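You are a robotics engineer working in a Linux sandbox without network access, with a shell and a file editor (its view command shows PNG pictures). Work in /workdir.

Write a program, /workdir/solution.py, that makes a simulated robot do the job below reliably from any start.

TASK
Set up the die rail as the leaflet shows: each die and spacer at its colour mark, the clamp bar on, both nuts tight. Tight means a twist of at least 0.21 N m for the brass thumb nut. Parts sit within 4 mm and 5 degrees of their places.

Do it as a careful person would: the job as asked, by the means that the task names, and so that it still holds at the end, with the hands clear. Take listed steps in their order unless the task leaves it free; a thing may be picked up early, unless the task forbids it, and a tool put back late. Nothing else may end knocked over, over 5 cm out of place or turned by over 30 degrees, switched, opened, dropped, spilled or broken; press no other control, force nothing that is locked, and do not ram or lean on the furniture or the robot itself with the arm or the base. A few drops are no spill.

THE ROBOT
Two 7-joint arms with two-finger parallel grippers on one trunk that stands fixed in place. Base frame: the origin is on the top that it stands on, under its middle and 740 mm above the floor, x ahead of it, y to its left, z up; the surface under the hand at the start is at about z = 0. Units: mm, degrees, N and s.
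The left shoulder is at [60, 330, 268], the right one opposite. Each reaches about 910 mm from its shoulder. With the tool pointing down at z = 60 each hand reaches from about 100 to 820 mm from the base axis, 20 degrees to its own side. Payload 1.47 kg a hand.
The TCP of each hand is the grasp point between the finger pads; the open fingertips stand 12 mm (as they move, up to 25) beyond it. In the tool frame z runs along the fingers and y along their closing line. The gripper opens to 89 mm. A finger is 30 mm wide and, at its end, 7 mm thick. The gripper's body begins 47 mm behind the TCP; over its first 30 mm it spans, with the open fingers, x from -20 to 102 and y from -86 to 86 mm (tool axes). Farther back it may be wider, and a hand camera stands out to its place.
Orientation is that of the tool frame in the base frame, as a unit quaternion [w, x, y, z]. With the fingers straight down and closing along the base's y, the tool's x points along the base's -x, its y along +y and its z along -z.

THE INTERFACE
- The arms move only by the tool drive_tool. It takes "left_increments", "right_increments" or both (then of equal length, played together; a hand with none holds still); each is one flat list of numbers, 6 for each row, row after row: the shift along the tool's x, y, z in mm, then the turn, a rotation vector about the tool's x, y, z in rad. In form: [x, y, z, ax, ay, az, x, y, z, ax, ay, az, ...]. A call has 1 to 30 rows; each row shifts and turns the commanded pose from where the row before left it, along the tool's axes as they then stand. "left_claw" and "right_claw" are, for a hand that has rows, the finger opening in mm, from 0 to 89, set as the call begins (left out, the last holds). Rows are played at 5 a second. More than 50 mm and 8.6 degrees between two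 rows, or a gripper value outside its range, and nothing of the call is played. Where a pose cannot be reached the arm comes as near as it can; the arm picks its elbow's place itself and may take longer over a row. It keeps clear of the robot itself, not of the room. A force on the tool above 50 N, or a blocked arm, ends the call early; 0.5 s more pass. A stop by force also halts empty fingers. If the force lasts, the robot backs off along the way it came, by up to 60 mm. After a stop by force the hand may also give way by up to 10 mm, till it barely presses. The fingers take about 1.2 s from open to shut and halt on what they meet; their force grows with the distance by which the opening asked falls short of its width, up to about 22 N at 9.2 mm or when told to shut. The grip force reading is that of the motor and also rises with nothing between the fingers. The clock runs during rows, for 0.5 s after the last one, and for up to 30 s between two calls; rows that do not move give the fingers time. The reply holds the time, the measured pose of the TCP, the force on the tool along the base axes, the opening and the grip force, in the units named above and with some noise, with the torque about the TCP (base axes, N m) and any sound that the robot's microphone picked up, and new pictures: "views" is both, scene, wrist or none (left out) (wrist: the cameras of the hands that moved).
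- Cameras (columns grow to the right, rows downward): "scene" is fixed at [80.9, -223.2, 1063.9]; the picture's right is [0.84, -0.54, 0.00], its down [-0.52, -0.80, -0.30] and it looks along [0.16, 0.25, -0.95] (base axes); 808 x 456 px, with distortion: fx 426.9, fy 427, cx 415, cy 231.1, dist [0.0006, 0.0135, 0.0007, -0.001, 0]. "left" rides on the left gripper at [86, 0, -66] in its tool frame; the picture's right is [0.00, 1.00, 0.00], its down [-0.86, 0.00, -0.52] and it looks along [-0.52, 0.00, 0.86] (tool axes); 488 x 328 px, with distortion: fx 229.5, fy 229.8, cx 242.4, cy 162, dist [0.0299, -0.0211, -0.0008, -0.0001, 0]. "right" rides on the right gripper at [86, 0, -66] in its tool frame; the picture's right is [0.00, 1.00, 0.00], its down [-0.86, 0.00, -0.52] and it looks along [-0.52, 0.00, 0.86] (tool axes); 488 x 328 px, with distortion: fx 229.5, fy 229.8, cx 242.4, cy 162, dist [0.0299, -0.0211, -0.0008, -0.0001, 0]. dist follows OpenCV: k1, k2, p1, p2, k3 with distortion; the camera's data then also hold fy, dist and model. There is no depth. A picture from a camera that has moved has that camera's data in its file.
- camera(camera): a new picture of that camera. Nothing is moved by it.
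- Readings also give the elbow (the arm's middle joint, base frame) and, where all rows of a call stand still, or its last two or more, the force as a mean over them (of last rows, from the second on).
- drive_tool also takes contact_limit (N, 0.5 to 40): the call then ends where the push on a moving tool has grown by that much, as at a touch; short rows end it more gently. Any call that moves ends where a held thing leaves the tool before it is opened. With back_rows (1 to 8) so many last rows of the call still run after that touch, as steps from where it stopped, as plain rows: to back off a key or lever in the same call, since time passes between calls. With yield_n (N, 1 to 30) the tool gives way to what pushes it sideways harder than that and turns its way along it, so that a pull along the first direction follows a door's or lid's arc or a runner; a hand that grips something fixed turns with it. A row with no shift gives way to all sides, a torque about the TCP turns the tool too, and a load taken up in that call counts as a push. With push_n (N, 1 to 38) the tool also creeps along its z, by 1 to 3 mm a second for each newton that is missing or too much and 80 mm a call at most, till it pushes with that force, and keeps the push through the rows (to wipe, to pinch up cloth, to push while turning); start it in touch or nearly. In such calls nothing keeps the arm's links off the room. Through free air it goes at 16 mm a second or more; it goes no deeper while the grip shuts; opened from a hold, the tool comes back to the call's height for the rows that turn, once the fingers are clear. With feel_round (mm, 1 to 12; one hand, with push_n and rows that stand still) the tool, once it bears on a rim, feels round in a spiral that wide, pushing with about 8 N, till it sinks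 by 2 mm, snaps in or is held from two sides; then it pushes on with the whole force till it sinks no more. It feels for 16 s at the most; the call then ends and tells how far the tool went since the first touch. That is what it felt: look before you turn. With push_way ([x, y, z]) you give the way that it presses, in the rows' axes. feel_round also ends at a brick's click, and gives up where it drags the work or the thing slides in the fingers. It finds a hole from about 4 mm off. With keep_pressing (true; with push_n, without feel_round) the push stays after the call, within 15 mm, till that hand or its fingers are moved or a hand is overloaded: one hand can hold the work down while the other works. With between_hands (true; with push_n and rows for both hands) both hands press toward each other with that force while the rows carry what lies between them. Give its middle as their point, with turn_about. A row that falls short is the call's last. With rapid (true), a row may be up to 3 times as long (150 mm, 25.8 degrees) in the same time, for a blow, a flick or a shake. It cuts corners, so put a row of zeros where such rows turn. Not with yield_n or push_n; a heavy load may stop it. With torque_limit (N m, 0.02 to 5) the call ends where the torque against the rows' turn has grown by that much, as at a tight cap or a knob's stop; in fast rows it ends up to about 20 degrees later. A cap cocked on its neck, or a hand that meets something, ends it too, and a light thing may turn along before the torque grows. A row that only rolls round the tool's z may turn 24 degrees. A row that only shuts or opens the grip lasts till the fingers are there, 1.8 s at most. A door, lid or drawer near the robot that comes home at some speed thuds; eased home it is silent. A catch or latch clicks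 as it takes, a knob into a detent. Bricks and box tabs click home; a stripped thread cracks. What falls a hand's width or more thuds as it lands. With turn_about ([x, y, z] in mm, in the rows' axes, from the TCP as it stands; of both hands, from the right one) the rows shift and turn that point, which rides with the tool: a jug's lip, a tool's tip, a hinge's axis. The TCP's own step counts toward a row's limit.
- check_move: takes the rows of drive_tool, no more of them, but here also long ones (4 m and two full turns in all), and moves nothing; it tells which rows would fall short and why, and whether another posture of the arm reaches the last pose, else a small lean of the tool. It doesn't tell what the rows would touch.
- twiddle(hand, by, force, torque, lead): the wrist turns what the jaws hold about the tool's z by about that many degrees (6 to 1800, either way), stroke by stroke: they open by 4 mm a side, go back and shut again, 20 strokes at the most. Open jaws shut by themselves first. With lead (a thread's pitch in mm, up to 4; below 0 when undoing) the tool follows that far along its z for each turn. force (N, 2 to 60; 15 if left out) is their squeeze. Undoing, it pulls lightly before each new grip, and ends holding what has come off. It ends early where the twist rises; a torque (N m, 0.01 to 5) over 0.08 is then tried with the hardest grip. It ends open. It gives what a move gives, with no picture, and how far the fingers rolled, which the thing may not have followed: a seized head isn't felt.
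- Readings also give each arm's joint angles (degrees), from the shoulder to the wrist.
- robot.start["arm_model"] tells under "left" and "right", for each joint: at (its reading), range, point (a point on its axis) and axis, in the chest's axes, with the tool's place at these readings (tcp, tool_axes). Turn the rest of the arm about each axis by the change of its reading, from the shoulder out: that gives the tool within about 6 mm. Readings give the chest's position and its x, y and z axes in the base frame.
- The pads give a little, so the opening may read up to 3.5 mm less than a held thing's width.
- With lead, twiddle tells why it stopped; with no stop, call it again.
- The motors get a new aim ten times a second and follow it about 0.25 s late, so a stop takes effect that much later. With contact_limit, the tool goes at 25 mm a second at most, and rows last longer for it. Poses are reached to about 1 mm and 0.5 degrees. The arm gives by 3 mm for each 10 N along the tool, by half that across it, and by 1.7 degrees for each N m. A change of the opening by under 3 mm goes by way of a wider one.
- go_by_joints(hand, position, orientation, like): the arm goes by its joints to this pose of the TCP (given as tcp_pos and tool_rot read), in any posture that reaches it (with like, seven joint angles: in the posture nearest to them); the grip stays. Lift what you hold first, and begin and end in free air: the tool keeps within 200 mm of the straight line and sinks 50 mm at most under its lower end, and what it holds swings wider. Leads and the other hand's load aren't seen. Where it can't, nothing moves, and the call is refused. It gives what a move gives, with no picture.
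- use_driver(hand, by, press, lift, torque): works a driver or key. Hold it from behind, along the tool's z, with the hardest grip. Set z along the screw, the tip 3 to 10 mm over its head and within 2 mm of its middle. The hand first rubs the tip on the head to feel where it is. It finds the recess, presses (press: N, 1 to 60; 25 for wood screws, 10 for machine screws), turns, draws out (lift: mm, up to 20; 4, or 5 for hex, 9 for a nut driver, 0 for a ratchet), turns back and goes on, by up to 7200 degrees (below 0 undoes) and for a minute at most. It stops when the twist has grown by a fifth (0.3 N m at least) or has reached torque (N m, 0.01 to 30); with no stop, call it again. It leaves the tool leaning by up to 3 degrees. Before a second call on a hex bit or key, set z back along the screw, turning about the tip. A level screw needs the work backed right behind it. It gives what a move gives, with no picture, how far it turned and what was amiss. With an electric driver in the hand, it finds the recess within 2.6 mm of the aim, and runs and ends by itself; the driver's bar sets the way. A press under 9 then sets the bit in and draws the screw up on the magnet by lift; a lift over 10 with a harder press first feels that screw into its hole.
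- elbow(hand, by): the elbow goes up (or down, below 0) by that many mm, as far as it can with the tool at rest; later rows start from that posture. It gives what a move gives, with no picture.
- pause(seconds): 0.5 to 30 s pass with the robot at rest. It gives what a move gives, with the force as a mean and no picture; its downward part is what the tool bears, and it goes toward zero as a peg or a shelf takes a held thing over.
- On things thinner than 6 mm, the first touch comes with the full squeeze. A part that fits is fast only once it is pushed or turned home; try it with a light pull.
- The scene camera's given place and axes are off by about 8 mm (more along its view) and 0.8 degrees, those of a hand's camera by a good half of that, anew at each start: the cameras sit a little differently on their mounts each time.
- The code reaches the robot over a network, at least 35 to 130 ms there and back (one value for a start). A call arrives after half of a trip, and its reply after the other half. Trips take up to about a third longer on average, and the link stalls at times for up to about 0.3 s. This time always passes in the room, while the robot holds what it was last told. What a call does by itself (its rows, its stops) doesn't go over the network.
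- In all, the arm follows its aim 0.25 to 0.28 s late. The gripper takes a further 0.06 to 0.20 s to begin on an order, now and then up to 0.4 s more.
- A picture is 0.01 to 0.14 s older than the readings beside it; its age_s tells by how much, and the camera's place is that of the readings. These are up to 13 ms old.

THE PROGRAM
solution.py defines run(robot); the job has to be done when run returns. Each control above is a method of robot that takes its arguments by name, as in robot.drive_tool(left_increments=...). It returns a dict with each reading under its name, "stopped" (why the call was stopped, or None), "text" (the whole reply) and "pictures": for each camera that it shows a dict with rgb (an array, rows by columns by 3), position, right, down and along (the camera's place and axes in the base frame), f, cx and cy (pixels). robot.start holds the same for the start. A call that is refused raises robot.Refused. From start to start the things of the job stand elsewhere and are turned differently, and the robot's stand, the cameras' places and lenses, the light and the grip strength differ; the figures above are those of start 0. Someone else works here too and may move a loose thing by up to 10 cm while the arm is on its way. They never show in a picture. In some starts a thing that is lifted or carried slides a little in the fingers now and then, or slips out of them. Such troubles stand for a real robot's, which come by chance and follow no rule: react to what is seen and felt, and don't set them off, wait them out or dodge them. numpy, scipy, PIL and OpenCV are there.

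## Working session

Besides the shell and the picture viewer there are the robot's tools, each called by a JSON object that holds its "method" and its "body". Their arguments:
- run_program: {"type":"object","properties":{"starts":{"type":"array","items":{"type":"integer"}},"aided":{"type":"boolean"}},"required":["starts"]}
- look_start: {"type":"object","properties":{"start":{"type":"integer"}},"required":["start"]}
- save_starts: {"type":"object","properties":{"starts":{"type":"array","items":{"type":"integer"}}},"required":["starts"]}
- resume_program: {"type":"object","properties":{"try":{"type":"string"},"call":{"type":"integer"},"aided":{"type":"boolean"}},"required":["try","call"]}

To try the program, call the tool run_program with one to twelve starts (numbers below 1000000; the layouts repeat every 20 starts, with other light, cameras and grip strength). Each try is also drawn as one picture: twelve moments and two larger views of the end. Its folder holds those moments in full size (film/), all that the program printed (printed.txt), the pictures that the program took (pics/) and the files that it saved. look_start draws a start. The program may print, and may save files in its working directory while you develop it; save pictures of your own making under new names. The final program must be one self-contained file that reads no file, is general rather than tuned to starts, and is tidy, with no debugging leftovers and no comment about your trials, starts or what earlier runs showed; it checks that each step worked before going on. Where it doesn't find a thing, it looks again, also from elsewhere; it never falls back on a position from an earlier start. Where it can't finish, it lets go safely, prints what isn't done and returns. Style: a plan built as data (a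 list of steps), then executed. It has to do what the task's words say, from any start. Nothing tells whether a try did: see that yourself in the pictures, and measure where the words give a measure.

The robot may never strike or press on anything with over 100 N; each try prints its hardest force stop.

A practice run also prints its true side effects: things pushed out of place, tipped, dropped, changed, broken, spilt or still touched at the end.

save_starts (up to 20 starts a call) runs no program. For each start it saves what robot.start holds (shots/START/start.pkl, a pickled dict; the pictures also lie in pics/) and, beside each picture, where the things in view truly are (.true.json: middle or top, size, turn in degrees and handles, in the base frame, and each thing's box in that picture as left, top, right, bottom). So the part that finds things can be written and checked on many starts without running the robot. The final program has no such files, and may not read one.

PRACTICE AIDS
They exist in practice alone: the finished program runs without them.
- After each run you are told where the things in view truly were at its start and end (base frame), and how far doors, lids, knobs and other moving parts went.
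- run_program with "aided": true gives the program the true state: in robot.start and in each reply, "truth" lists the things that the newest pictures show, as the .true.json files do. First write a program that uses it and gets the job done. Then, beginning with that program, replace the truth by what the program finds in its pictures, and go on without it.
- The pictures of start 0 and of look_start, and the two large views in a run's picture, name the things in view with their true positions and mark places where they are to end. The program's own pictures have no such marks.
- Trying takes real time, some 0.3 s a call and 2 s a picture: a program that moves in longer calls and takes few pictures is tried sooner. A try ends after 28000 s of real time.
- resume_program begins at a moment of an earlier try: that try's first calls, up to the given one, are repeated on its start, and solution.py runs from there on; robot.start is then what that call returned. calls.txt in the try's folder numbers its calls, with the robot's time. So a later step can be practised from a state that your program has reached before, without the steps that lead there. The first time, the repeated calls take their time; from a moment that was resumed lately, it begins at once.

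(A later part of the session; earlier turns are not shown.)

```bash
cd /workdir; ls; wc -l src/*.py; cat src/b_arms.py src/c_motion.py
```

```text
__pycache__
build.py
cal0.pkl
cal1.pkl
cal17.pkl
collect.py
core.py
dev.py
devrun.py
ds.py
ed.py
fake.py
geo.py
kin.py
lay.py
mont.py
pics
probe.npy
rec.py
runs
shots
show.sh
solution.py
src
start0
t1.py
t10.py
t11.py
t12.py
t13.py
t14.py
t15.py
t16.py
t17.py
t18.py
t19.py
t2.py
t20.py
t21.py
t3.py
t4.py
t5.py
t6.py
t7.py
t8.py
t9.py
tmp
view
  318 src/a_shapes.py
  217 src/b_arms.py
  123 src/c_motion.py
  265 src/d_views.py
  174 src/e_match.py
  168 src/f_scene.py
  173 src/g_grips.py
  133 src/h_hands.py
  162 src/i_job.py
 1733 total
# ---------------------------------------------------------------- arms

MOUNT = frame(np.transpose([(0, 1, 0), (-0.8559, 0, -0.5172), (-0.5172, 0, 0.8559)]), (86.4, 0, -66.1))
DOWN = turn(Y, 180)
WIDE, PAD, PAD_LENGTH = 89, 15.5, 41.0
JOINT_MARGINS = np.array([8, 8, 8, 3, 8, 8, 8])
POSTURES = np.array([(0, 0, 0, 110, 0, 70, 0), (-25, 0, 35, 110, 0, 70, 0), (25, 0, -35, 110, 0, 70, 0),
                     (-45, 10, 70, 110, 0, 70, 0), (45, 10, -70, 110, 0, 70, 0)], float)


def fingertip(opening):
    """How far the fingertips stand beyond the TCP; the fingers swing on links 55 mm long."""
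    return np.sqrt(55 ** 2 - (opening / 2 - 9) ** 2) - 30


@lru_cache(None)
def gripper(opening):
    """The hand in the tool frame, at a whole number of mm of opening."""
    y, z = opening / 2, fingertip(opening)
    knee_y, knee_z = np.interp(opening, (24, WIDE), (64, 86)), np.interp(opening, (24, WIDE), (-42, -64))
    fingers, links = [], []
    for s in (-1, 1):
        fingers += [box(-PAD, PAD, s * y, s * (y + 7), z - PAD_LENGTH, z, "any"),
                    box(-9, 9, s * (y + 7), s * (y + 12.5), z - PAD_LENGTH, z - 8, "any")]
        links.append(Solid([(s * (y + 2), z - 40), (s * (y + 19), z - 40), (s * knee_y, knee_z + 5),
                            (s * knee_y, knee_z - 10), (s * 40, -100), (s * 10, -60)], -13, 13, "any", 0))
    body = [Solid([(-22, -47), (22, -47), (38, -85), (38, -150), (-38, -150), (-38, -85)], -52, 52, "any", 1),
            box(-56, -38, -16, 16, -122, -84, "any"), peg(0, 0, 52, -185, -150, "any", 8),
            Solid([(38, -100), (84, -60), (104, -66), (112, -90), (92, -112), (38, -135)], -22, 22, "any", 1)]
    shape = Shape(fingers + links + body, 16.0)
    shape.cloud = np.vstack([solid.cloud(6.0 if solid in fingers else 16.0) for solid in shape.solids])
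    return shape


def aiming(target, yaw, pitch, distance):
    """Tool poses from which the hand's camera has the target in the middle of its picture."""
    camera = turn(Z, yaw) @ turn(Y, -np.asarray(pitch)) @ DOWN @ frame(MOUNT[:3, :3])
    return shift(target) @ camera @ shift(-np.asarray(distance, float)[..., None] * Z) @ inv(MOUNT)


class Chain:
    """The joints of one arm, described at their zero readings, with balls that enclose its links."""

    def __init__(self, model, chest):
        self.limits = np.transpose(model["range"])
        self.axes, self.points = unit(np.array(model["axis"]) @ chest[:3, :3].T), apply(chest, np.array(model["point"]))
        back = self.links(-np.array(model["at"]))
        self.axes = np.einsum("jab,jb->ja", back[:, :3, :3], self.axes)
        self.points = apply(back, self.points[:, None])[:, 0]
        axes = Rotation.from_matrix(np.transpose(model["tool_axes"])).as_matrix()
        self.tip = back[-1] @ chest @ frame(axes, model["tcp"])
        shoulder, elbow, wrist, flange = self.points[[1, 3, 5, 6]]
        balls = ([(1, centre, 75) for centre in np.linspace(shoulder, self.points[2], 5)]
                 + [(3, centre, 70) for centre in np.linspace(elbow, wrist, 6)]
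                 + [(5, flange - drop * self.tip[:3, 2], 50) for drop in (50, 90, 120)])
        self.ball_links, self.ball_centres, self.radii = map(np.array, zip(*balls))

    def links(self, joints):
        axes = spin(joints[..., None] * self.axes)
        poses = frame(axes, self.points - (axes @ self.points[..., None])[..., 0])
        for i in range(1, 7):
            poses[..., i, :, :] = poses[..., i - 1, :, :] @ poses[..., i, :, :]
        return poses

    def tool(self, joints):
        return self.links(joints)[..., -1, :, :] @ self.tip

    def balls(self, joints):
        return apply(self.links(joints)[..., self.ball_links, :, :], self.ball_centres[:, None])[..., 0, :]

    def solve(self, goals, seeds, rounds=25):
        """Joint angles for each goal near its seed, and whether they reach it well inside the limits."""
        joints = np.array(np.broadcast_to(seeds, (len(goals), 7)))
        stiffness = np.array([1, 1, 0.1, 1, 1, 1, 1])
        for _ in range(rounds):
            links = self.links(joints)
            tool = links[:, -1] @ self.tip
            error = np.c_[goals[:, :3, 3] - tool[:, :3, 3], 3.5 * twist(goals @ inv(tool))]
            if abs(error).max() < 0.05:
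                break
            axes = (links[..., :3, :3] @ self.axes[..., None])[..., 0]
            levers = tool[:, None, :3, 3] - apply(links, self.points[:, None])[:, :, 0]
            rates = np.concatenate([np.radians(np.cross(axes, levers)), 3.5 * axes], -1) * stiffness[:, None]
            step = stiffness * (rates @ np.linalg.solve(rates.mT @ rates + 0.1 * np.eye(6), error[..., None]))[..., 0]
            joints += step * np.minimum(1, 25 / (abs(step).max(1, keepdims=True) + 1e-9))
        inside = ((joints > self.limits[0] + JOINT_MARGINS) & (joints < self.limits[1] - JOINT_MARGINS)).all(1)
        folded_onto_foot = (joints[:, 3] > 169) & (joints[:, 1] < -75)
        return joints, inside & ~folded_onto_foot & (norm(error, axis=1) < 1)

    def postures(self, goals):
        """Joint angles in several postures for each goal, plainest first, and which of them are valid."""
        seeds = np.tile(POSTURES, (len(goals), 1))
        goals = np.repeat(goals, len(POSTURES), 0)
        away = goals[:, :3, 3] - 200 * goals[:, :3, 2] - self.points[0]
        seeds[:, 0] += self.axes[0, 2] * np.degrees(np.arctan2(away[:, 1], away[:, 0]))
        seeds[:, 6] = twist(inv(self.tool(seeds)) @ goals)[:, 2] * np.sign(self.axes[6] @ self.tip[:3, 2])
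        joints, valid = self.solve(goals, (self.solve(goals, seeds)[0] + 180) % 360 - 180, rounds=2)
        return joints.reshape(-1, len(POSTURES), 7), valid.reshape(-1, len(POSTURES))


class Arm:
    """One arm's controls and readings."""

    def __init__(self, robot, side):
        self.robot, self.side = robot, side
        start = robot.start
        self.chain = Chain(start["arm_model"][side], frame(np.transpose(start["chest axes"]), start["chest position"]))
        self.reading = start
        self.aim = self.pose
        self.claw = WIDE
        outward = np.sign(self.chain.points[0, 1])
        self.rest_pose = shift(350, 630 * outward, 320) @ turn(Z, -130 * outward) @ DOWN
        self.rest_joints = self.chain.postures(self.rest_pose[None])[0][0, 0]
        self.mount = MOUNT
        self.trail = []                                     # the joint angles at which its swings began
        self.load, self.hold, self.width = None, None, 0    # the held thing, its pose in the tool frame, its width

    def read(self, name):
        return np.array(self.reading[f"{self.side}_{name}"], float)

    @property
    def pose(self):
        return frame(Rotation.from_quat(self.read("tool_rot"), scalar_first=True).as_matrix(), self.read("tcp_pos"))

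    @property
    def joints(self):
        return self.read("joint angles")

    @property
    def opening(self):
        return float(self.read("grip_width"))

    def has_lost_load(self):
        return self.opening < self.width - 6

    def call(self, control, **arguments):
        """Run a control that may move the arm, and tell why it was stopped, if it was."""
        try:
            self.reading = getattr(self.robot, control)(**arguments)
        except self.robot.Refused as refusal:
            raise Refusal(f"{control} was refused: {refusal}") from None
        if self.load and self.has_lost_load():
            raise Trouble(f"the {self.load.name} slipped out of the fingers")
        return self.reading["stopped"]

    def drive(self, rows, claw=None, **options):
        if claw is not None:
            self.claw = options[f"{self.side}_claw"] = float(np.clip(claw, 0, WIDE))
        stopped = self.call("drive_tool", **{f"{self.side}_increments": np.ravel(rows).tolist()}, **options)
        if stopped or "push_n" in options:
            self.aim = self.pose
        return stopped

    def rows(self, start, goal, step):
        """Equal rows along the straight line between two poses."""
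        move = inv(start) @ goal
        angles = twist(move)
        count = int(np.clip(np.ceil(max(norm(move[:3, 3]) / step, norm(angles) / 7)), 1, 28))
        return [np.r_[move[:3, 3] @ spin(angles * i / count), np.radians(angles)] / count for i in range(count)]

    def glide(self, goal, step=25.0, **options):
        """Go along a straight line; after a touch, the aim lies on that line, as far as the tool got."""
        start, steps = self.aim, difference(self.aim, goal)
        self.aim = goal
        stopped = self.drive(self.rows(start, goal, step) + [np.zeros(6)] * 2, **options)
        if stopped and "as was asked" in stopped:
            share = np.clip((self.pose - start)[:3, 3] @ steps[3:] / (steps[3:] @ steps[3:] + 1e-9), 0, 1)
            self.aim = nudge(start, share * steps, start[:3, 3])
        return stopped

    def move(self, goal, step=25.0, **options):
        if self.glide(goal, step, **options):
            raise Trouble(f"the {self.side} hand met something")
        if norm(difference(self.pose, goal)) > 7:
            self.aim = self.pose
            raise Trouble(f"the {self.side} hand fell short of its goal")

    def may_reach(self, goal):
        """Whether the robot's own model allows a pose; it is asked only about poses near its body."""
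        if norm(goal[:2, 3] - grid([60], [-330, 0, 330]), axis=1).min() > 250:
            return True
        move = inv(self.aim) @ goal
        row = np.r_[move[:3, 3], np.radians(twist(move))].tolist()
        return "no clear posture" not in self.robot.check_move(**{f"{self.side}_increments": row})["text"]

    def press(self, force, rows=np.zeros((8, 6)), **options):
        """Creep straight down until the hand pushes with this force."""
        return self.drive(rows, push_n=force, push_way=(-self.aim[2, :3]).tolist(), **options)

    def swing(self, joints, goal, splits=3):
        """Go straight in the joints. With a load, a swing that is refused as a whole is made in parts."""
        self.trail.append(self.joints)
        try:
            stopped = self.call("go_by_joints", hand=self.side, position=goal[:3, 3].tolist(), like=joints.tolist(),
                                orientation=Rotation.from_matrix(goal[:3, :3]).as_quat(scalar_first=True).tolist())
        except Refusal:
            if not (self.load and splits):
                raise
            halfway = (self.joints + joints) / 2
            self.swing(halfway, self.chain.tool(halfway), splits - 1)
            self.swing(joints, goal, splits - 1)
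            return
        self.aim = self.pose if stopped else goal
        if stopped:
            raise Trouble(f"the arm was stopped on its way: {stopped}")

    def set_claw(self, opening):
        self.drive(np.zeros((5, 6)), claw=opening)

    def picture(self):
        self.drive(np.zeros((1, 6)), views="wrist")
        return self.reading["pictures"][self.side]

    def cloud(self):
        """Points on the hand and on what it holds, in the tool frame."""
        hand = gripper(round(max(self.opening, 12))).cloud
        return np.vstack([hand, apply(self.hold, self.load.shape.cloud)]) if self.load else hand
# ---------------------------------------------------------------- motion

DETOURS = np.array([(0, 0, 70), (-40, 0, 160), (90, 0, 60), (-170, 0, 90), (30, 130, 110), (30, -130, 110)])


class Mover:
    """Moves the arms clear of the things, the table, the robot and each other."""

    def __init__(self, robot):
        self.arms = [Arm(robot, "left"), Arm(robot, "right")]
        self.things = [Thing("trunk", TRUNK, np.eye(4))]

    def other(self, arm):
        return self.arms[arm is self.arms[0]]

    def known(self, *without):
        held = [arm.load for arm in self.arms]
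        return [thing for thing in self.things if thing.pose is not None and thing not in held + list(without)]

    def obstacles(self, *without):
        """The known things, and the space in which the others may stand."""
        spaces = {TALL_THINGS if thing.shape is LEAFLET else LOW_THINGS for thing in self.things if thing.pose is None}
        return self.known(*without) + [Thing("unseen", space, np.eye(4)) for space in spaces]

    def hand_room(self, poses, cloud, *without, cap=25.0):
        """The clearance of points that ride with the tool, at each of its poses."""
        points = apply(poses, cloud)
        return np.minimum(clearance(self.obstacles(*without), points, cap=cap), points[..., 2].min(-1))

    def arm_room(self, arm, joints, cloud, as_is=False):
        """The clearance of the links, and of the hand from the robot. An idle arm counts as parked."""
        other, radii = self.other(arm), arm.chain.radii
        beside = other.joints if as_is or other.load else other.rest_joints
        hand = other.chain.tool(beside)
        things = [Thing("hand", gripper(round(max(other.opening, 12))), hand)]
        things += [replace(other.load, pose=hand @ other.hold)] if other.load else []
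        balls, points = arm.chain.balls(joints), apply(arm.chain.tool(joints), cloud[::5])
        theirs = other.chain.balls(beside)

        def apart(one, one_radii, two, two_radii):
            gaps = norm(one[..., None, :] - two[..., None, :, :], axis=-1)
            return (gaps - np.reshape(one_radii, (-1, 1)) - two_radii).min((-1, -2))

        return np.min([clearance(self.obstacles() + things, balls[..., 2:, :], radii[2:]), clearance(things, points),
                       (balls[..., 2] - radii).min(-1), apart(balls, radii, theirs, radii) - 20,
                       apart(points, 0, theirs, radii), apart(points, 0, balls[..., :9, :], radii[:9] - 10),
                       apart(balls[..., 10:, :], radii[10:], balls[..., :3, :], radii[:3] - 10)], axis=0)

    def reach(self, arm, goals, cloud):
        """The best joint angles for each goal, and their cost, which is infinite where there are none."""
        joints, valid = arm.chain.postures(goals)
        if valid.any():
            valid[valid] = self.arm_room(arm, joints[valid], cloud) > 8
        strain = (abs(joints[..., 2]) / 40 + np.maximum(0, abs(joints[..., 6]) - 140) / 20
                  + np.maximum(0, joints[..., 3] - 160) / 8 + np.maximum(0, 40 - joints[..., 3]) / 10)
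        cost = np.where(valid, strain + abs(joints - arm.joints).max(-1) / 300, np.inf)
        best = np.arange(len(goals)), cost.argmin(1)
        return joints[best], cost[best]

    def sweep_is_clear(self, arm, start, end, cloud):
        """Whether the straight way in the joints is free; near its ends it may be as narrow as they are."""
        path = np.linspace(start, end, 3 + int(abs(end - start).max() / 3))
        tools = arm.chain.tool(path)
        places = tools[:, :3, 3]
        if (norm(np.cross(places - places[0], unit(places[-1] - places[0])), axis=1).max() > 150
                or places[:, 2].min() < places[[0, -1], 2].min() - 35):
            return False
        for room, wanted in (self.hand_room(tools, cloud), 20), (self.arm_room(arm, path, cloud, as_is=True), 8):
            for i in 0, -1:
                wanted = np.minimum(wanted, room[i] - 1.5 + 0.08 * norm(places - places[i], axis=1))
            if (room < wanted).any():
                return False
        return True

    def detour(self, arm, joints, cloud):
        """The joint angles to pass on the shortest free way round, through higher, nearer or earlier poses."""
        seeds = np.repeat([*np.linspace(arm.joints, joints, 4), arm.rest_joints], len(DETOURS), 0)
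        vias, valid = arm.chain.solve(shift(np.resize(DETOURS, (len(seeds), 3))) @ arm.chain.tool(seeds), seeds)
        vias = np.array([*vias[valid], *arm.trail[-4:], arm.rest_joints])
        free = (self.hand_room(arm.chain.tool(vias), cloud) > 14) & (self.arm_room(arm, vias, cloud, as_is=True) > 6)
        stops = np.array([arm.joints, joints, *vias[free]])
        lengths = 40 + norm(stops[:, None] - stops, axis=-1)
        is_clear = lru_cache(None)(lambda a, b: self.sweep_is_clear(arm, stops[a], stops[b], cloud))
        while (towards_goal := dijkstra(lengths, indices=1, return_predecessors=True)[1])[0] >= 0:
            route = [0]
            while route[-1] != 1:
                route.append(towards_goal[route[-1]])
            blocked = next((leg for leg in itertools.pairwise(route) if not is_clear(*sorted(leg))), None)
            if not blocked:
                return stops[route[1:-1]]
            lengths[blocked] = lengths[blocked[::-1]] = np.inf
        raise Trouble(f"no clear way for the {arm.side} arm")

    def travel(self, arm, goal, joints):
        """Go to a pose in free air, once the other arm is out of the way."""
        if not self.other(arm).load and joints is not arm.rest_joints:
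            self.park(self.other(arm))
        cloud = arm.cloud()
        if not self.sweep_is_clear(arm, arm.joints, joints, cloud):
            for via in self.detour(arm, joints, cloud):
                arm.swing(via, arm.chain.tool(via))
        arm.swing(joints, goal)

    def go_to_one(self, arm, goals, costs):
        """Go to the cheapest of these poses that is free and in reach."""
        cloud = arm.cloud()
        order = [i for i in np.argsort(costs) if np.isfinite(costs[i])]
        for first in range(0, len(order), 16):
            batch = np.array(order[first:first + 16])
            batch = batch[self.hand_room(goals[batch], cloud) > 14]
            if not len(batch):
                continue
            joints, strain = self.reach(arm, goals[batch], cloud)
            for i in np.argsort(costs[batch] + strain)[:min(3, np.isfinite(strain).sum())]:
                try:
                    return self.travel(arm, goals[batch[i]], joints[i])
                except Trouble:
                    continue
        raise Trouble(f"the {arm.side} arm cannot get there")

    def park(self, arm):
        if abs(arm.joints - arm.rest_joints).max() > 10:
            self.travel(arm, arm.rest_pose, arm.rest_joints)
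```

```bash
cd /workdir; cat src/g_grips.py src/h_hands.py
```

```text
# ---------------------------------------------------------------- grips

CRUISE = 92.0                   # the height at which hands and their loads are clear of the low things
STEEPEST = 62.0                 # how far a hand may lean from the vertical


class Grips:
    """All the ways to pinch a shape: the tool's poses in its frame, the widths, and where the pads touch."""

    def __init__(self, shape):
        points, normals, areas, _ = shape.skin
        rows = []
        for closing, angle in itertools.product([0] if shape is NUT else [0, 90], range(0, 360, 15)):
            axes = shift(shape.middle) @ turn(Z, closing) @ turn(Y, angle) @ DOWN
            skin, cloud = apply(inv(axes), points), apply(inv(axes), shape.cloud)
            facing = abs(normals @ axes[:3, 1]) > 0.99
            for side, tip in grid(np.linspace(-10, 10, 9), range(-13, min(21, int(cloud[:, 2].min()) + 46), 3)):
                half = abs(cloud[(abs(cloud[:, 0] - side) < PAD + 2.5) & (cloud[:, 2] < tip + 2.5), 1]).max(initial=0)
                touch = facing & (abs(skin[:, 0] - side) < PAD) & (skin[:, 2] < tip) & (abs(skin[:, 1]) > half - 0.5)
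                area = areas[touch].sum() * (4 if shape in (NUT, BAR) else 1)
                if area > 260 and half < 33:
                    lever = np.average(skin[touch], 0, areas[touch])
                    rows += [(twin @ axes @ shift(side, 0, tip - fingertip(2 * half)), round(2 * half), lever, side,
                              500 / area + abs(side - lever[0]) / 12) for twin in shape.twins]
        self.poses, self.widths, self.levers, self.sides, self.costs = map(np.array, zip(*rows))
        self.shape = shape

    def costs_at(self, pose, steepest):
        """How awkward each grip is with the shape in this attitude; infinite if the hand meets the table."""
        tools = pose @ self.poses
        leans = 180 - lean(tools)
        torques = abs(np.cross(self.levers, tools[:, 2, :3])[:, 1]) * self.shape.radius / 400
        costs = np.where(leans < steepest, 3 * (leans / steepest) ** 2 + torques, np.inf)
        for width in np.unique(self.widths):
            rows = np.flatnonzero((self.widths == width) & (leans < steepest))
            costs[rows[apply(tools[rows], gripper(width).corners)[..., 2].min(-1) < 2]] = np.inf
        return costs


grips_of = lru_cache(None)(Grips)


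def backed(tool, by=45):
    return tool @ shift(0, 0, -by)


def raised(tool, cloud):
    """The pose straight above from which these points are at the cruising height."""
    return shift(np.maximum(15, CRUISE - apply(tool, cloud)[..., 2].min(-1))[..., None] * Z) @ tool


@dataclass
class Way:
    """How one arm takes a thing and brings it to a goal."""
    cost: float
    arm: Arm
    thing: Thing
    grip: np.ndarray            # the tool's pose in the thing's frame
    width: int
    goal: np.ndarray
    openings: tuple             # of the fingers, as they come and as they leave
    joints: tuple               # of the arm, at the thing and at the goal


class Planner(Scene):
    """Chooses grips, and places on the table where a part can be put down to be gripped anew."""

    def __init__(self, robot):
        super().__init__(robot)
        self.failed = []        # arms, and poses of their tools, where a try did not work
        self.taken_from = None  # the pose of the last thing that was picked up

    def site_room(self, thing, tools, width):
        """For each of the tool's poses at a thing: the fingers' best opening, and the clearance then."""
        def room_along(paths, opening):
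            return self.hand_room(np.stack(paths, 1), gripper(opening).cloud, thing, cap=8.0).min(1)

        room = room_along([shift(0, 0, up) @ tools for up in (0, 12, 30, 60)], width)
        away = [backed(tools, by) for by in (0, 15, 30, 45)] + [shift(0, 0, 25) @ backed(tools)]
        spares = np.array([7, 11, 16])
        rooms = np.minimum(room, [room_along(away, width + spare) for spare in spares])
        best = np.minimum(rooms, spares[:, None] / 2 - 0.1 * rooms).argmax(0)
        return width + spares[best], np.minimum(rooms, spares[:, None] / 2)[best, range(len(tools))]

    def way_with(self, arms, thing, grip, width, goals, goal_costs):
        """The cheapest way with this grip, or None; and whether the hand has room for it at all."""
        tools = np.vstack([thing.pose[None], goals]) @ grip
        for sites in tools[:1], tools[1::1 + len(goals) // 16]:
            if min(self.hand_room(sites, gripper(opening).cloud, thing, cap=2.0).max()
                   for opening in (width + 7, width)) < 1.5:
                return None, False
        openings, room = self.site_room(thing, tools, width)
        free = np.flatnonzero(room >= 1.5)
        if len(free) < 2 or room[0] < 1.5:
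            return None, False
        ways, cloud = [], gripper(width).cloud
        for arm in arms:
            joints, costs = self.reach(arm, tools[free], cloud)
            for lifted in raised(backed(tools[free]), cloud), shift(0, 0, CRUISE) @ tools[free]:
                costs[~arm.chain.solve(lifted, joints)[1]] = np.inf
            costs += np.r_[0, goal_costs][free] + 4 / room[free] + abs(joints - joints[0]).max(1) / 150
            for culprit, failed in self.failed:
                unlike = abs(tools[free] - failed)
                costs += (1 + (culprit is arm)) * np.exp(-unlike[:, :3, 3].max(1) / 30 - unlike[:, :3, :3].max((1, 2)))
            i = 1 + costs[1:].argmin()
            sites = tools[free[[0, i]]]
            if np.isfinite(costs[0] + costs[i]) and all(map(arm.may_reach, [*sites, *raised(backed(sites), cloud)])):
                ways.append(Way(costs[0] + costs[i], arm, thing, grip, width, goals[free[i] - 1],
                                tuple(openings[free[[0, i]]]), tuple(joints[[0, i]])))
        return min(ways, key=lambda way: way.cost, default=None), True

    def plan(self, thing, goals, goal_costs=None, steepest=STEEPEST, centred=False):
        """The best way to bring a thing to one of these poses, which differ only along the table; or None."""
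        grips = grips_of(thing.shape)
        costs = grips.costs + grips.costs_at(thing.pose, STEEPEST) + grips.costs_at(goals[0], steepest)
        costs[centred & (grips.sides != 0)] = np.inf
        tools = thing.pose @ grips.poses
        goal_costs = np.zeros(len(goals)) if goal_costs is None else goal_costs
        ways, tried = [], np.zeros(len(costs))
        for i in np.argsort(costs)[:np.isfinite(costs).sum()]:
            if len(ways) == 10 or (ways and costs[i] + 1 > min(way.cost for way in ways)):
                break
            if tried[i] < 2:
                way, roomy = self.way_with(self.arms, thing, grips.poses[i], grips.widths[i], goals, goal_costs)
                tried[abs(tools[:, :3, :3] - tools[i, :3, :3]).max((1, 2)) < 0.01] += roomy * (1 if way else 2)
                ways += [replace(way, cost=way.cost + costs[i])] if way else []
        return min(ways, key=lambda way: way.cost, default=None)

    def free_poses(self, thing, rest, arms):
        """Poses in a resting attitude on open stretches of the table in easy reach of these arms, and their costs."""
        others = self.known(thing, self.table)
        places = self.table_places(20, 20, border=45)
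        room = clearance(others, places[:, None] + grid([0], [0], [10, 60]), cap=130.0)
        costs = (130 - room) / 40 + norm(places - thing.middle, axis=1) / 300 + np.exp(-norm(places, axis=1) / 150) * 5
        for arm in arms:
            costs += ((norm((places - arm.chain.points[0])[:, :2], axis=1) - 430) / 150) ** 2
        spots = []
        while len(spots) < 4 and (room > 40).any():
            best = np.where(room > 40, costs, np.inf).argmin()
            spots.append(best)
            room[norm(places - places[best], axis=1) < 110] = 0
        yaws = np.arange(0, 360, 30)
        poses, costs = spread_out(rest[None], places[spots], yaws), np.repeat(costs[spots], len(yaws))
        free = clearance(others, apply(poses, thing.shape.cloud)) > 15 if spots else []
        if not np.any(free):
            raise Trouble("no free place on the table")
        return poses[free], costs[free]

    def handiest(self, point):
        """The arm that works most easily at a point."""
        return min(self.arms, key=lambda arm: abs(norm((point - arm.chain.points[0])[:2]) - 465))

    def plan_turnover(self, thing, goal):
        """A way to put a part on the open table, nearer to upright or within reach of the arm that serves its goal."""
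        taker, server = self.handiest(thing.middle), self.handiest(goal[:3, 3])
        for rest in sorted(thing.shape.rests, key=lean):
            way = self.plan(thing, *self.free_poses(thing, rest, [taker] if lean(thing.pose) > 20 else {taker, server}))
            if way:
                return way
        raise Trouble(f"no grip on the {thing.name}")

    def plan_set_down(self, arm):
        """A way to put an arm's load down with the grip that it has: the bar where it was, a part on the open table."""
        thing = arm.load
        choices = [(self.taken_from[None], np.zeros(1))] if thing is self.bar else [
            (poses @ twin, costs) for rest in sorted(thing.shape.rests, key=lean)
            for poses, costs in [self.free_poses(thing, rest, [arm])] for twin in thing.shape.twins[:2]]
        thing.pose = arm.pose @ arm.hold
        for goals, costs in choices:
            way = self.way_with([arm], thing, inv(arm.hold), arm.width, goals, costs)[0]
            if way:
                return way
        raise Trouble(f"no place to put the {thing.name} down")
# ---------------------------------------------------------------- picking and placing

class Handler(Planner):
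    """Picks things up, carries them and puts them down."""

    def hover(self, arm, goal, joints):
        self.travel(arm, goal, arm.chain.solve(goal[None], joints)[0][0])

    def take(self, way):
        arm, thing, opening = way.arm, way.thing, way.openings[0]
        self.failed.append((arm, thing.pose @ way.grip))
        self.hover(arm, raised(backed(thing.pose @ way.grip), gripper(WIDE).cloud), way.joints[0])
        arm.move(backed(thing.pose @ way.grip), 5.0, claw=opening, contact_limit=6)
        view = self.snap(arm)
        self.check_round(view, thing)
        basis = np.eye(6) if thing.views else ON_TABLE
        thing.pose = settled(thing.shape, self.evidence((*thing.views, view), thing).polish(thing.pose, basis))
        tool = thing.pose @ way.grip
        arm.move(tool, 5.0, contact_limit=6)
        missed_by = apply(inv(tool), arm.pose[:3, 3]) * (1, 0, 1)
        arm.set_claw(0)
        if not way.width - 5 < arm.opening < way.width + 2.5:
            self.forget(thing)
            raise Trouble(f"the fingers did not close on the {thing.name} as expected")
        arm.load, arm.hold, arm.width = thing, shift(-missed_by) @ inv(way.grip), way.width
        thing.fitted, self.taken_from = False, thing.pose
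        arm.move(shift(0, 0, 15) @ tool, 3.0, contact_limit=18)
        arm.move(raised(tool, arm.cloud()), 15.0)
        self.failed.pop()
        self.see_load(arm)

    def see_load(self, arm):
        """Look how the load lies in the fingers. Between the pads it can only swivel and slide, most likely down."""
        thing, tool = arm.load, arm.pose
        evidence, pose = self.evidence([self.snap(arm)], thing), tool @ arm.hold
        closing, pads = tool[:3, 1], apply(tool, 15 * Z)
        sideways = unit(np.cross(Z, closing))
        basis = np.array([[*closing, 0, 0, 0], [0, 0, 0, *sideways], [0, 0, 0, *np.cross(sideways, closing)]])
        best = np.zeros(3)
        for blur, steps in ((1.2, grid(range(-24, 25, 4), range(-8, 9, 2), range(-3, 17))),
                            (0.7, grid(range(-3, 4), np.linspace(-1.5, 1.5, 7), np.linspace(-1.2, 1.2, 9)))):
            steps += best
            _, colours, edges = evidence.terms(nudge(pose, steps @ basis, pads), blur, 400)
            best = steps[((3 * edges + 0.5 * colours) * np.exp(-abs(steps) @ (0.02, 0.06, 0.01))).argmax()]
        if (abs(best) > (3, 2, 2)).any():
            pose = nudge(pose, best @ basis, pads)
        if thing is self.bar:
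            pose = evidence.climb(pose[None], np.full(6, 2.0), basis=np.r_[pose[:3, 2], 0, 0, 0][None])[0][0]
        arm.hold = inv(tool) @ pose

    def carry(self, way):
        """Bring the load over its goal and check that it can be let down there."""
        arm = way.arm
        self.failed.append((arm, way.goal @ way.grip))
        self.hover(arm, raised(way.goal @ inv(arm.hold), arm.cloud()), way.joints[1])
        self.failed.pop()
        self.see_load(arm)
        if self.site_room(way.thing, (way.goal @ inv(arm.hold))[None], way.width)[1][0] < 0:
            raise Trouble(f"the {way.thing.name} has slid too far in the fingers")

    def height_over(self, arm, goal, usual):
        """How high the load is over a goal. If that is more than usual, the load may have slid and is looked at."""
        if (arm.pose @ arm.hold - goal)[2, 3] > usual:
            self.see_load(arm)
        return (arm.pose @ arm.hold - goal)[2, 3]

    def let_down(self, arm, goal, force=4, free=13):
        """Lower the load until it bears on something; tells how far above the goal that is."""
        tool = goal @ inv(arm.hold)
        if arm.aim[2, 3] < tool[2, 3] + free or not arm.glide(shift(0, 0, free) @ tool, 5.0, contact_limit=5):
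            arm.glide(shift(0, 0, -9) @ tool, 1.0, contact_limit=force)
        return self.height_over(arm, goal, 3.5)

    def unload(self, arm):
        """Note that the load is no longer held, and stays where it is."""
        thing, arm.load = arm.load, None
        thing.pose, thing.views = arm.pose @ arm.hold, ()
        return thing

    def withdraw(self, arm, opening):
        """Open the fingers this far, draw them back, and rise."""
        tool = arm.pose
        arm.set_claw(opening)
        arm.move(backed(tool), 5.0, contact_limit=8)
        arm.move(raised(backed(tool), gripper(WIDE).cloud), claw=WIDE)

    def let_go(self, way):
        self.unload(way.arm)
        self.withdraw(way.arm, way.openings[1])

    def put_on_table(self, way):
        arm, thing = way.arm, way.thing
        self.carry(way)
        if self.let_down(arm, way.goal) > 6:
            raise Trouble(f"the {thing.name} met something on its way down")
        self.let_go(way)
        self.forget(thing)
        if thing in self.small:
            self.identify(apply(way.goal, thing.shape.middle), thing)
        self.search()

    def fetch(self, shape, goal, **limits):
        """Bring a thing of this shape over a goal, by way of the table if it has to be turned or handed over."""
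        for _ in range(4):
            for arm in self.arms:
                self.park(arm)
            loose = [thing for thing in self.known() if thing.shape is shape and not thing.fitted]
            thing = min(loose, key=lambda thing: norm(thing.middle - goal[:3, 3]))
            way = self.plan(thing, goal @ shape.twins, **limits)
            if way:
                self.take(way)
                self.carry(way)
                return way
            way = self.plan_turnover(thing, goal)
            self.take(way)
            self.put_on_table(way)
        raise Trouble(f"the {thing.name} could not be brought into a useful grip")

    def free_hands(self):
        """After a trouble: bring the hands up and clear, and put down what they still hold."""
        for arm in self.arms:
            if arm.load and arm.has_lost_load():
                self.forget(self.unload(arm))
            arm.aim = arm.pose
            if apply(arm.pose, arm.cloud())[:, 2].min() < CRUISE - 5:
                if arm.load:
                    arm.move(raised(arm.pose, arm.cloud()), 4.0, contact_limit=25)
                else:
                    self.withdraw(arm, arm.opening + 8 * (arm.claw == 0))
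            if arm.load:
                self.put_on_table(self.plan_set_down(arm))
            elif arm.claw < WIDE:
                arm.set_claw(WIDE)
```

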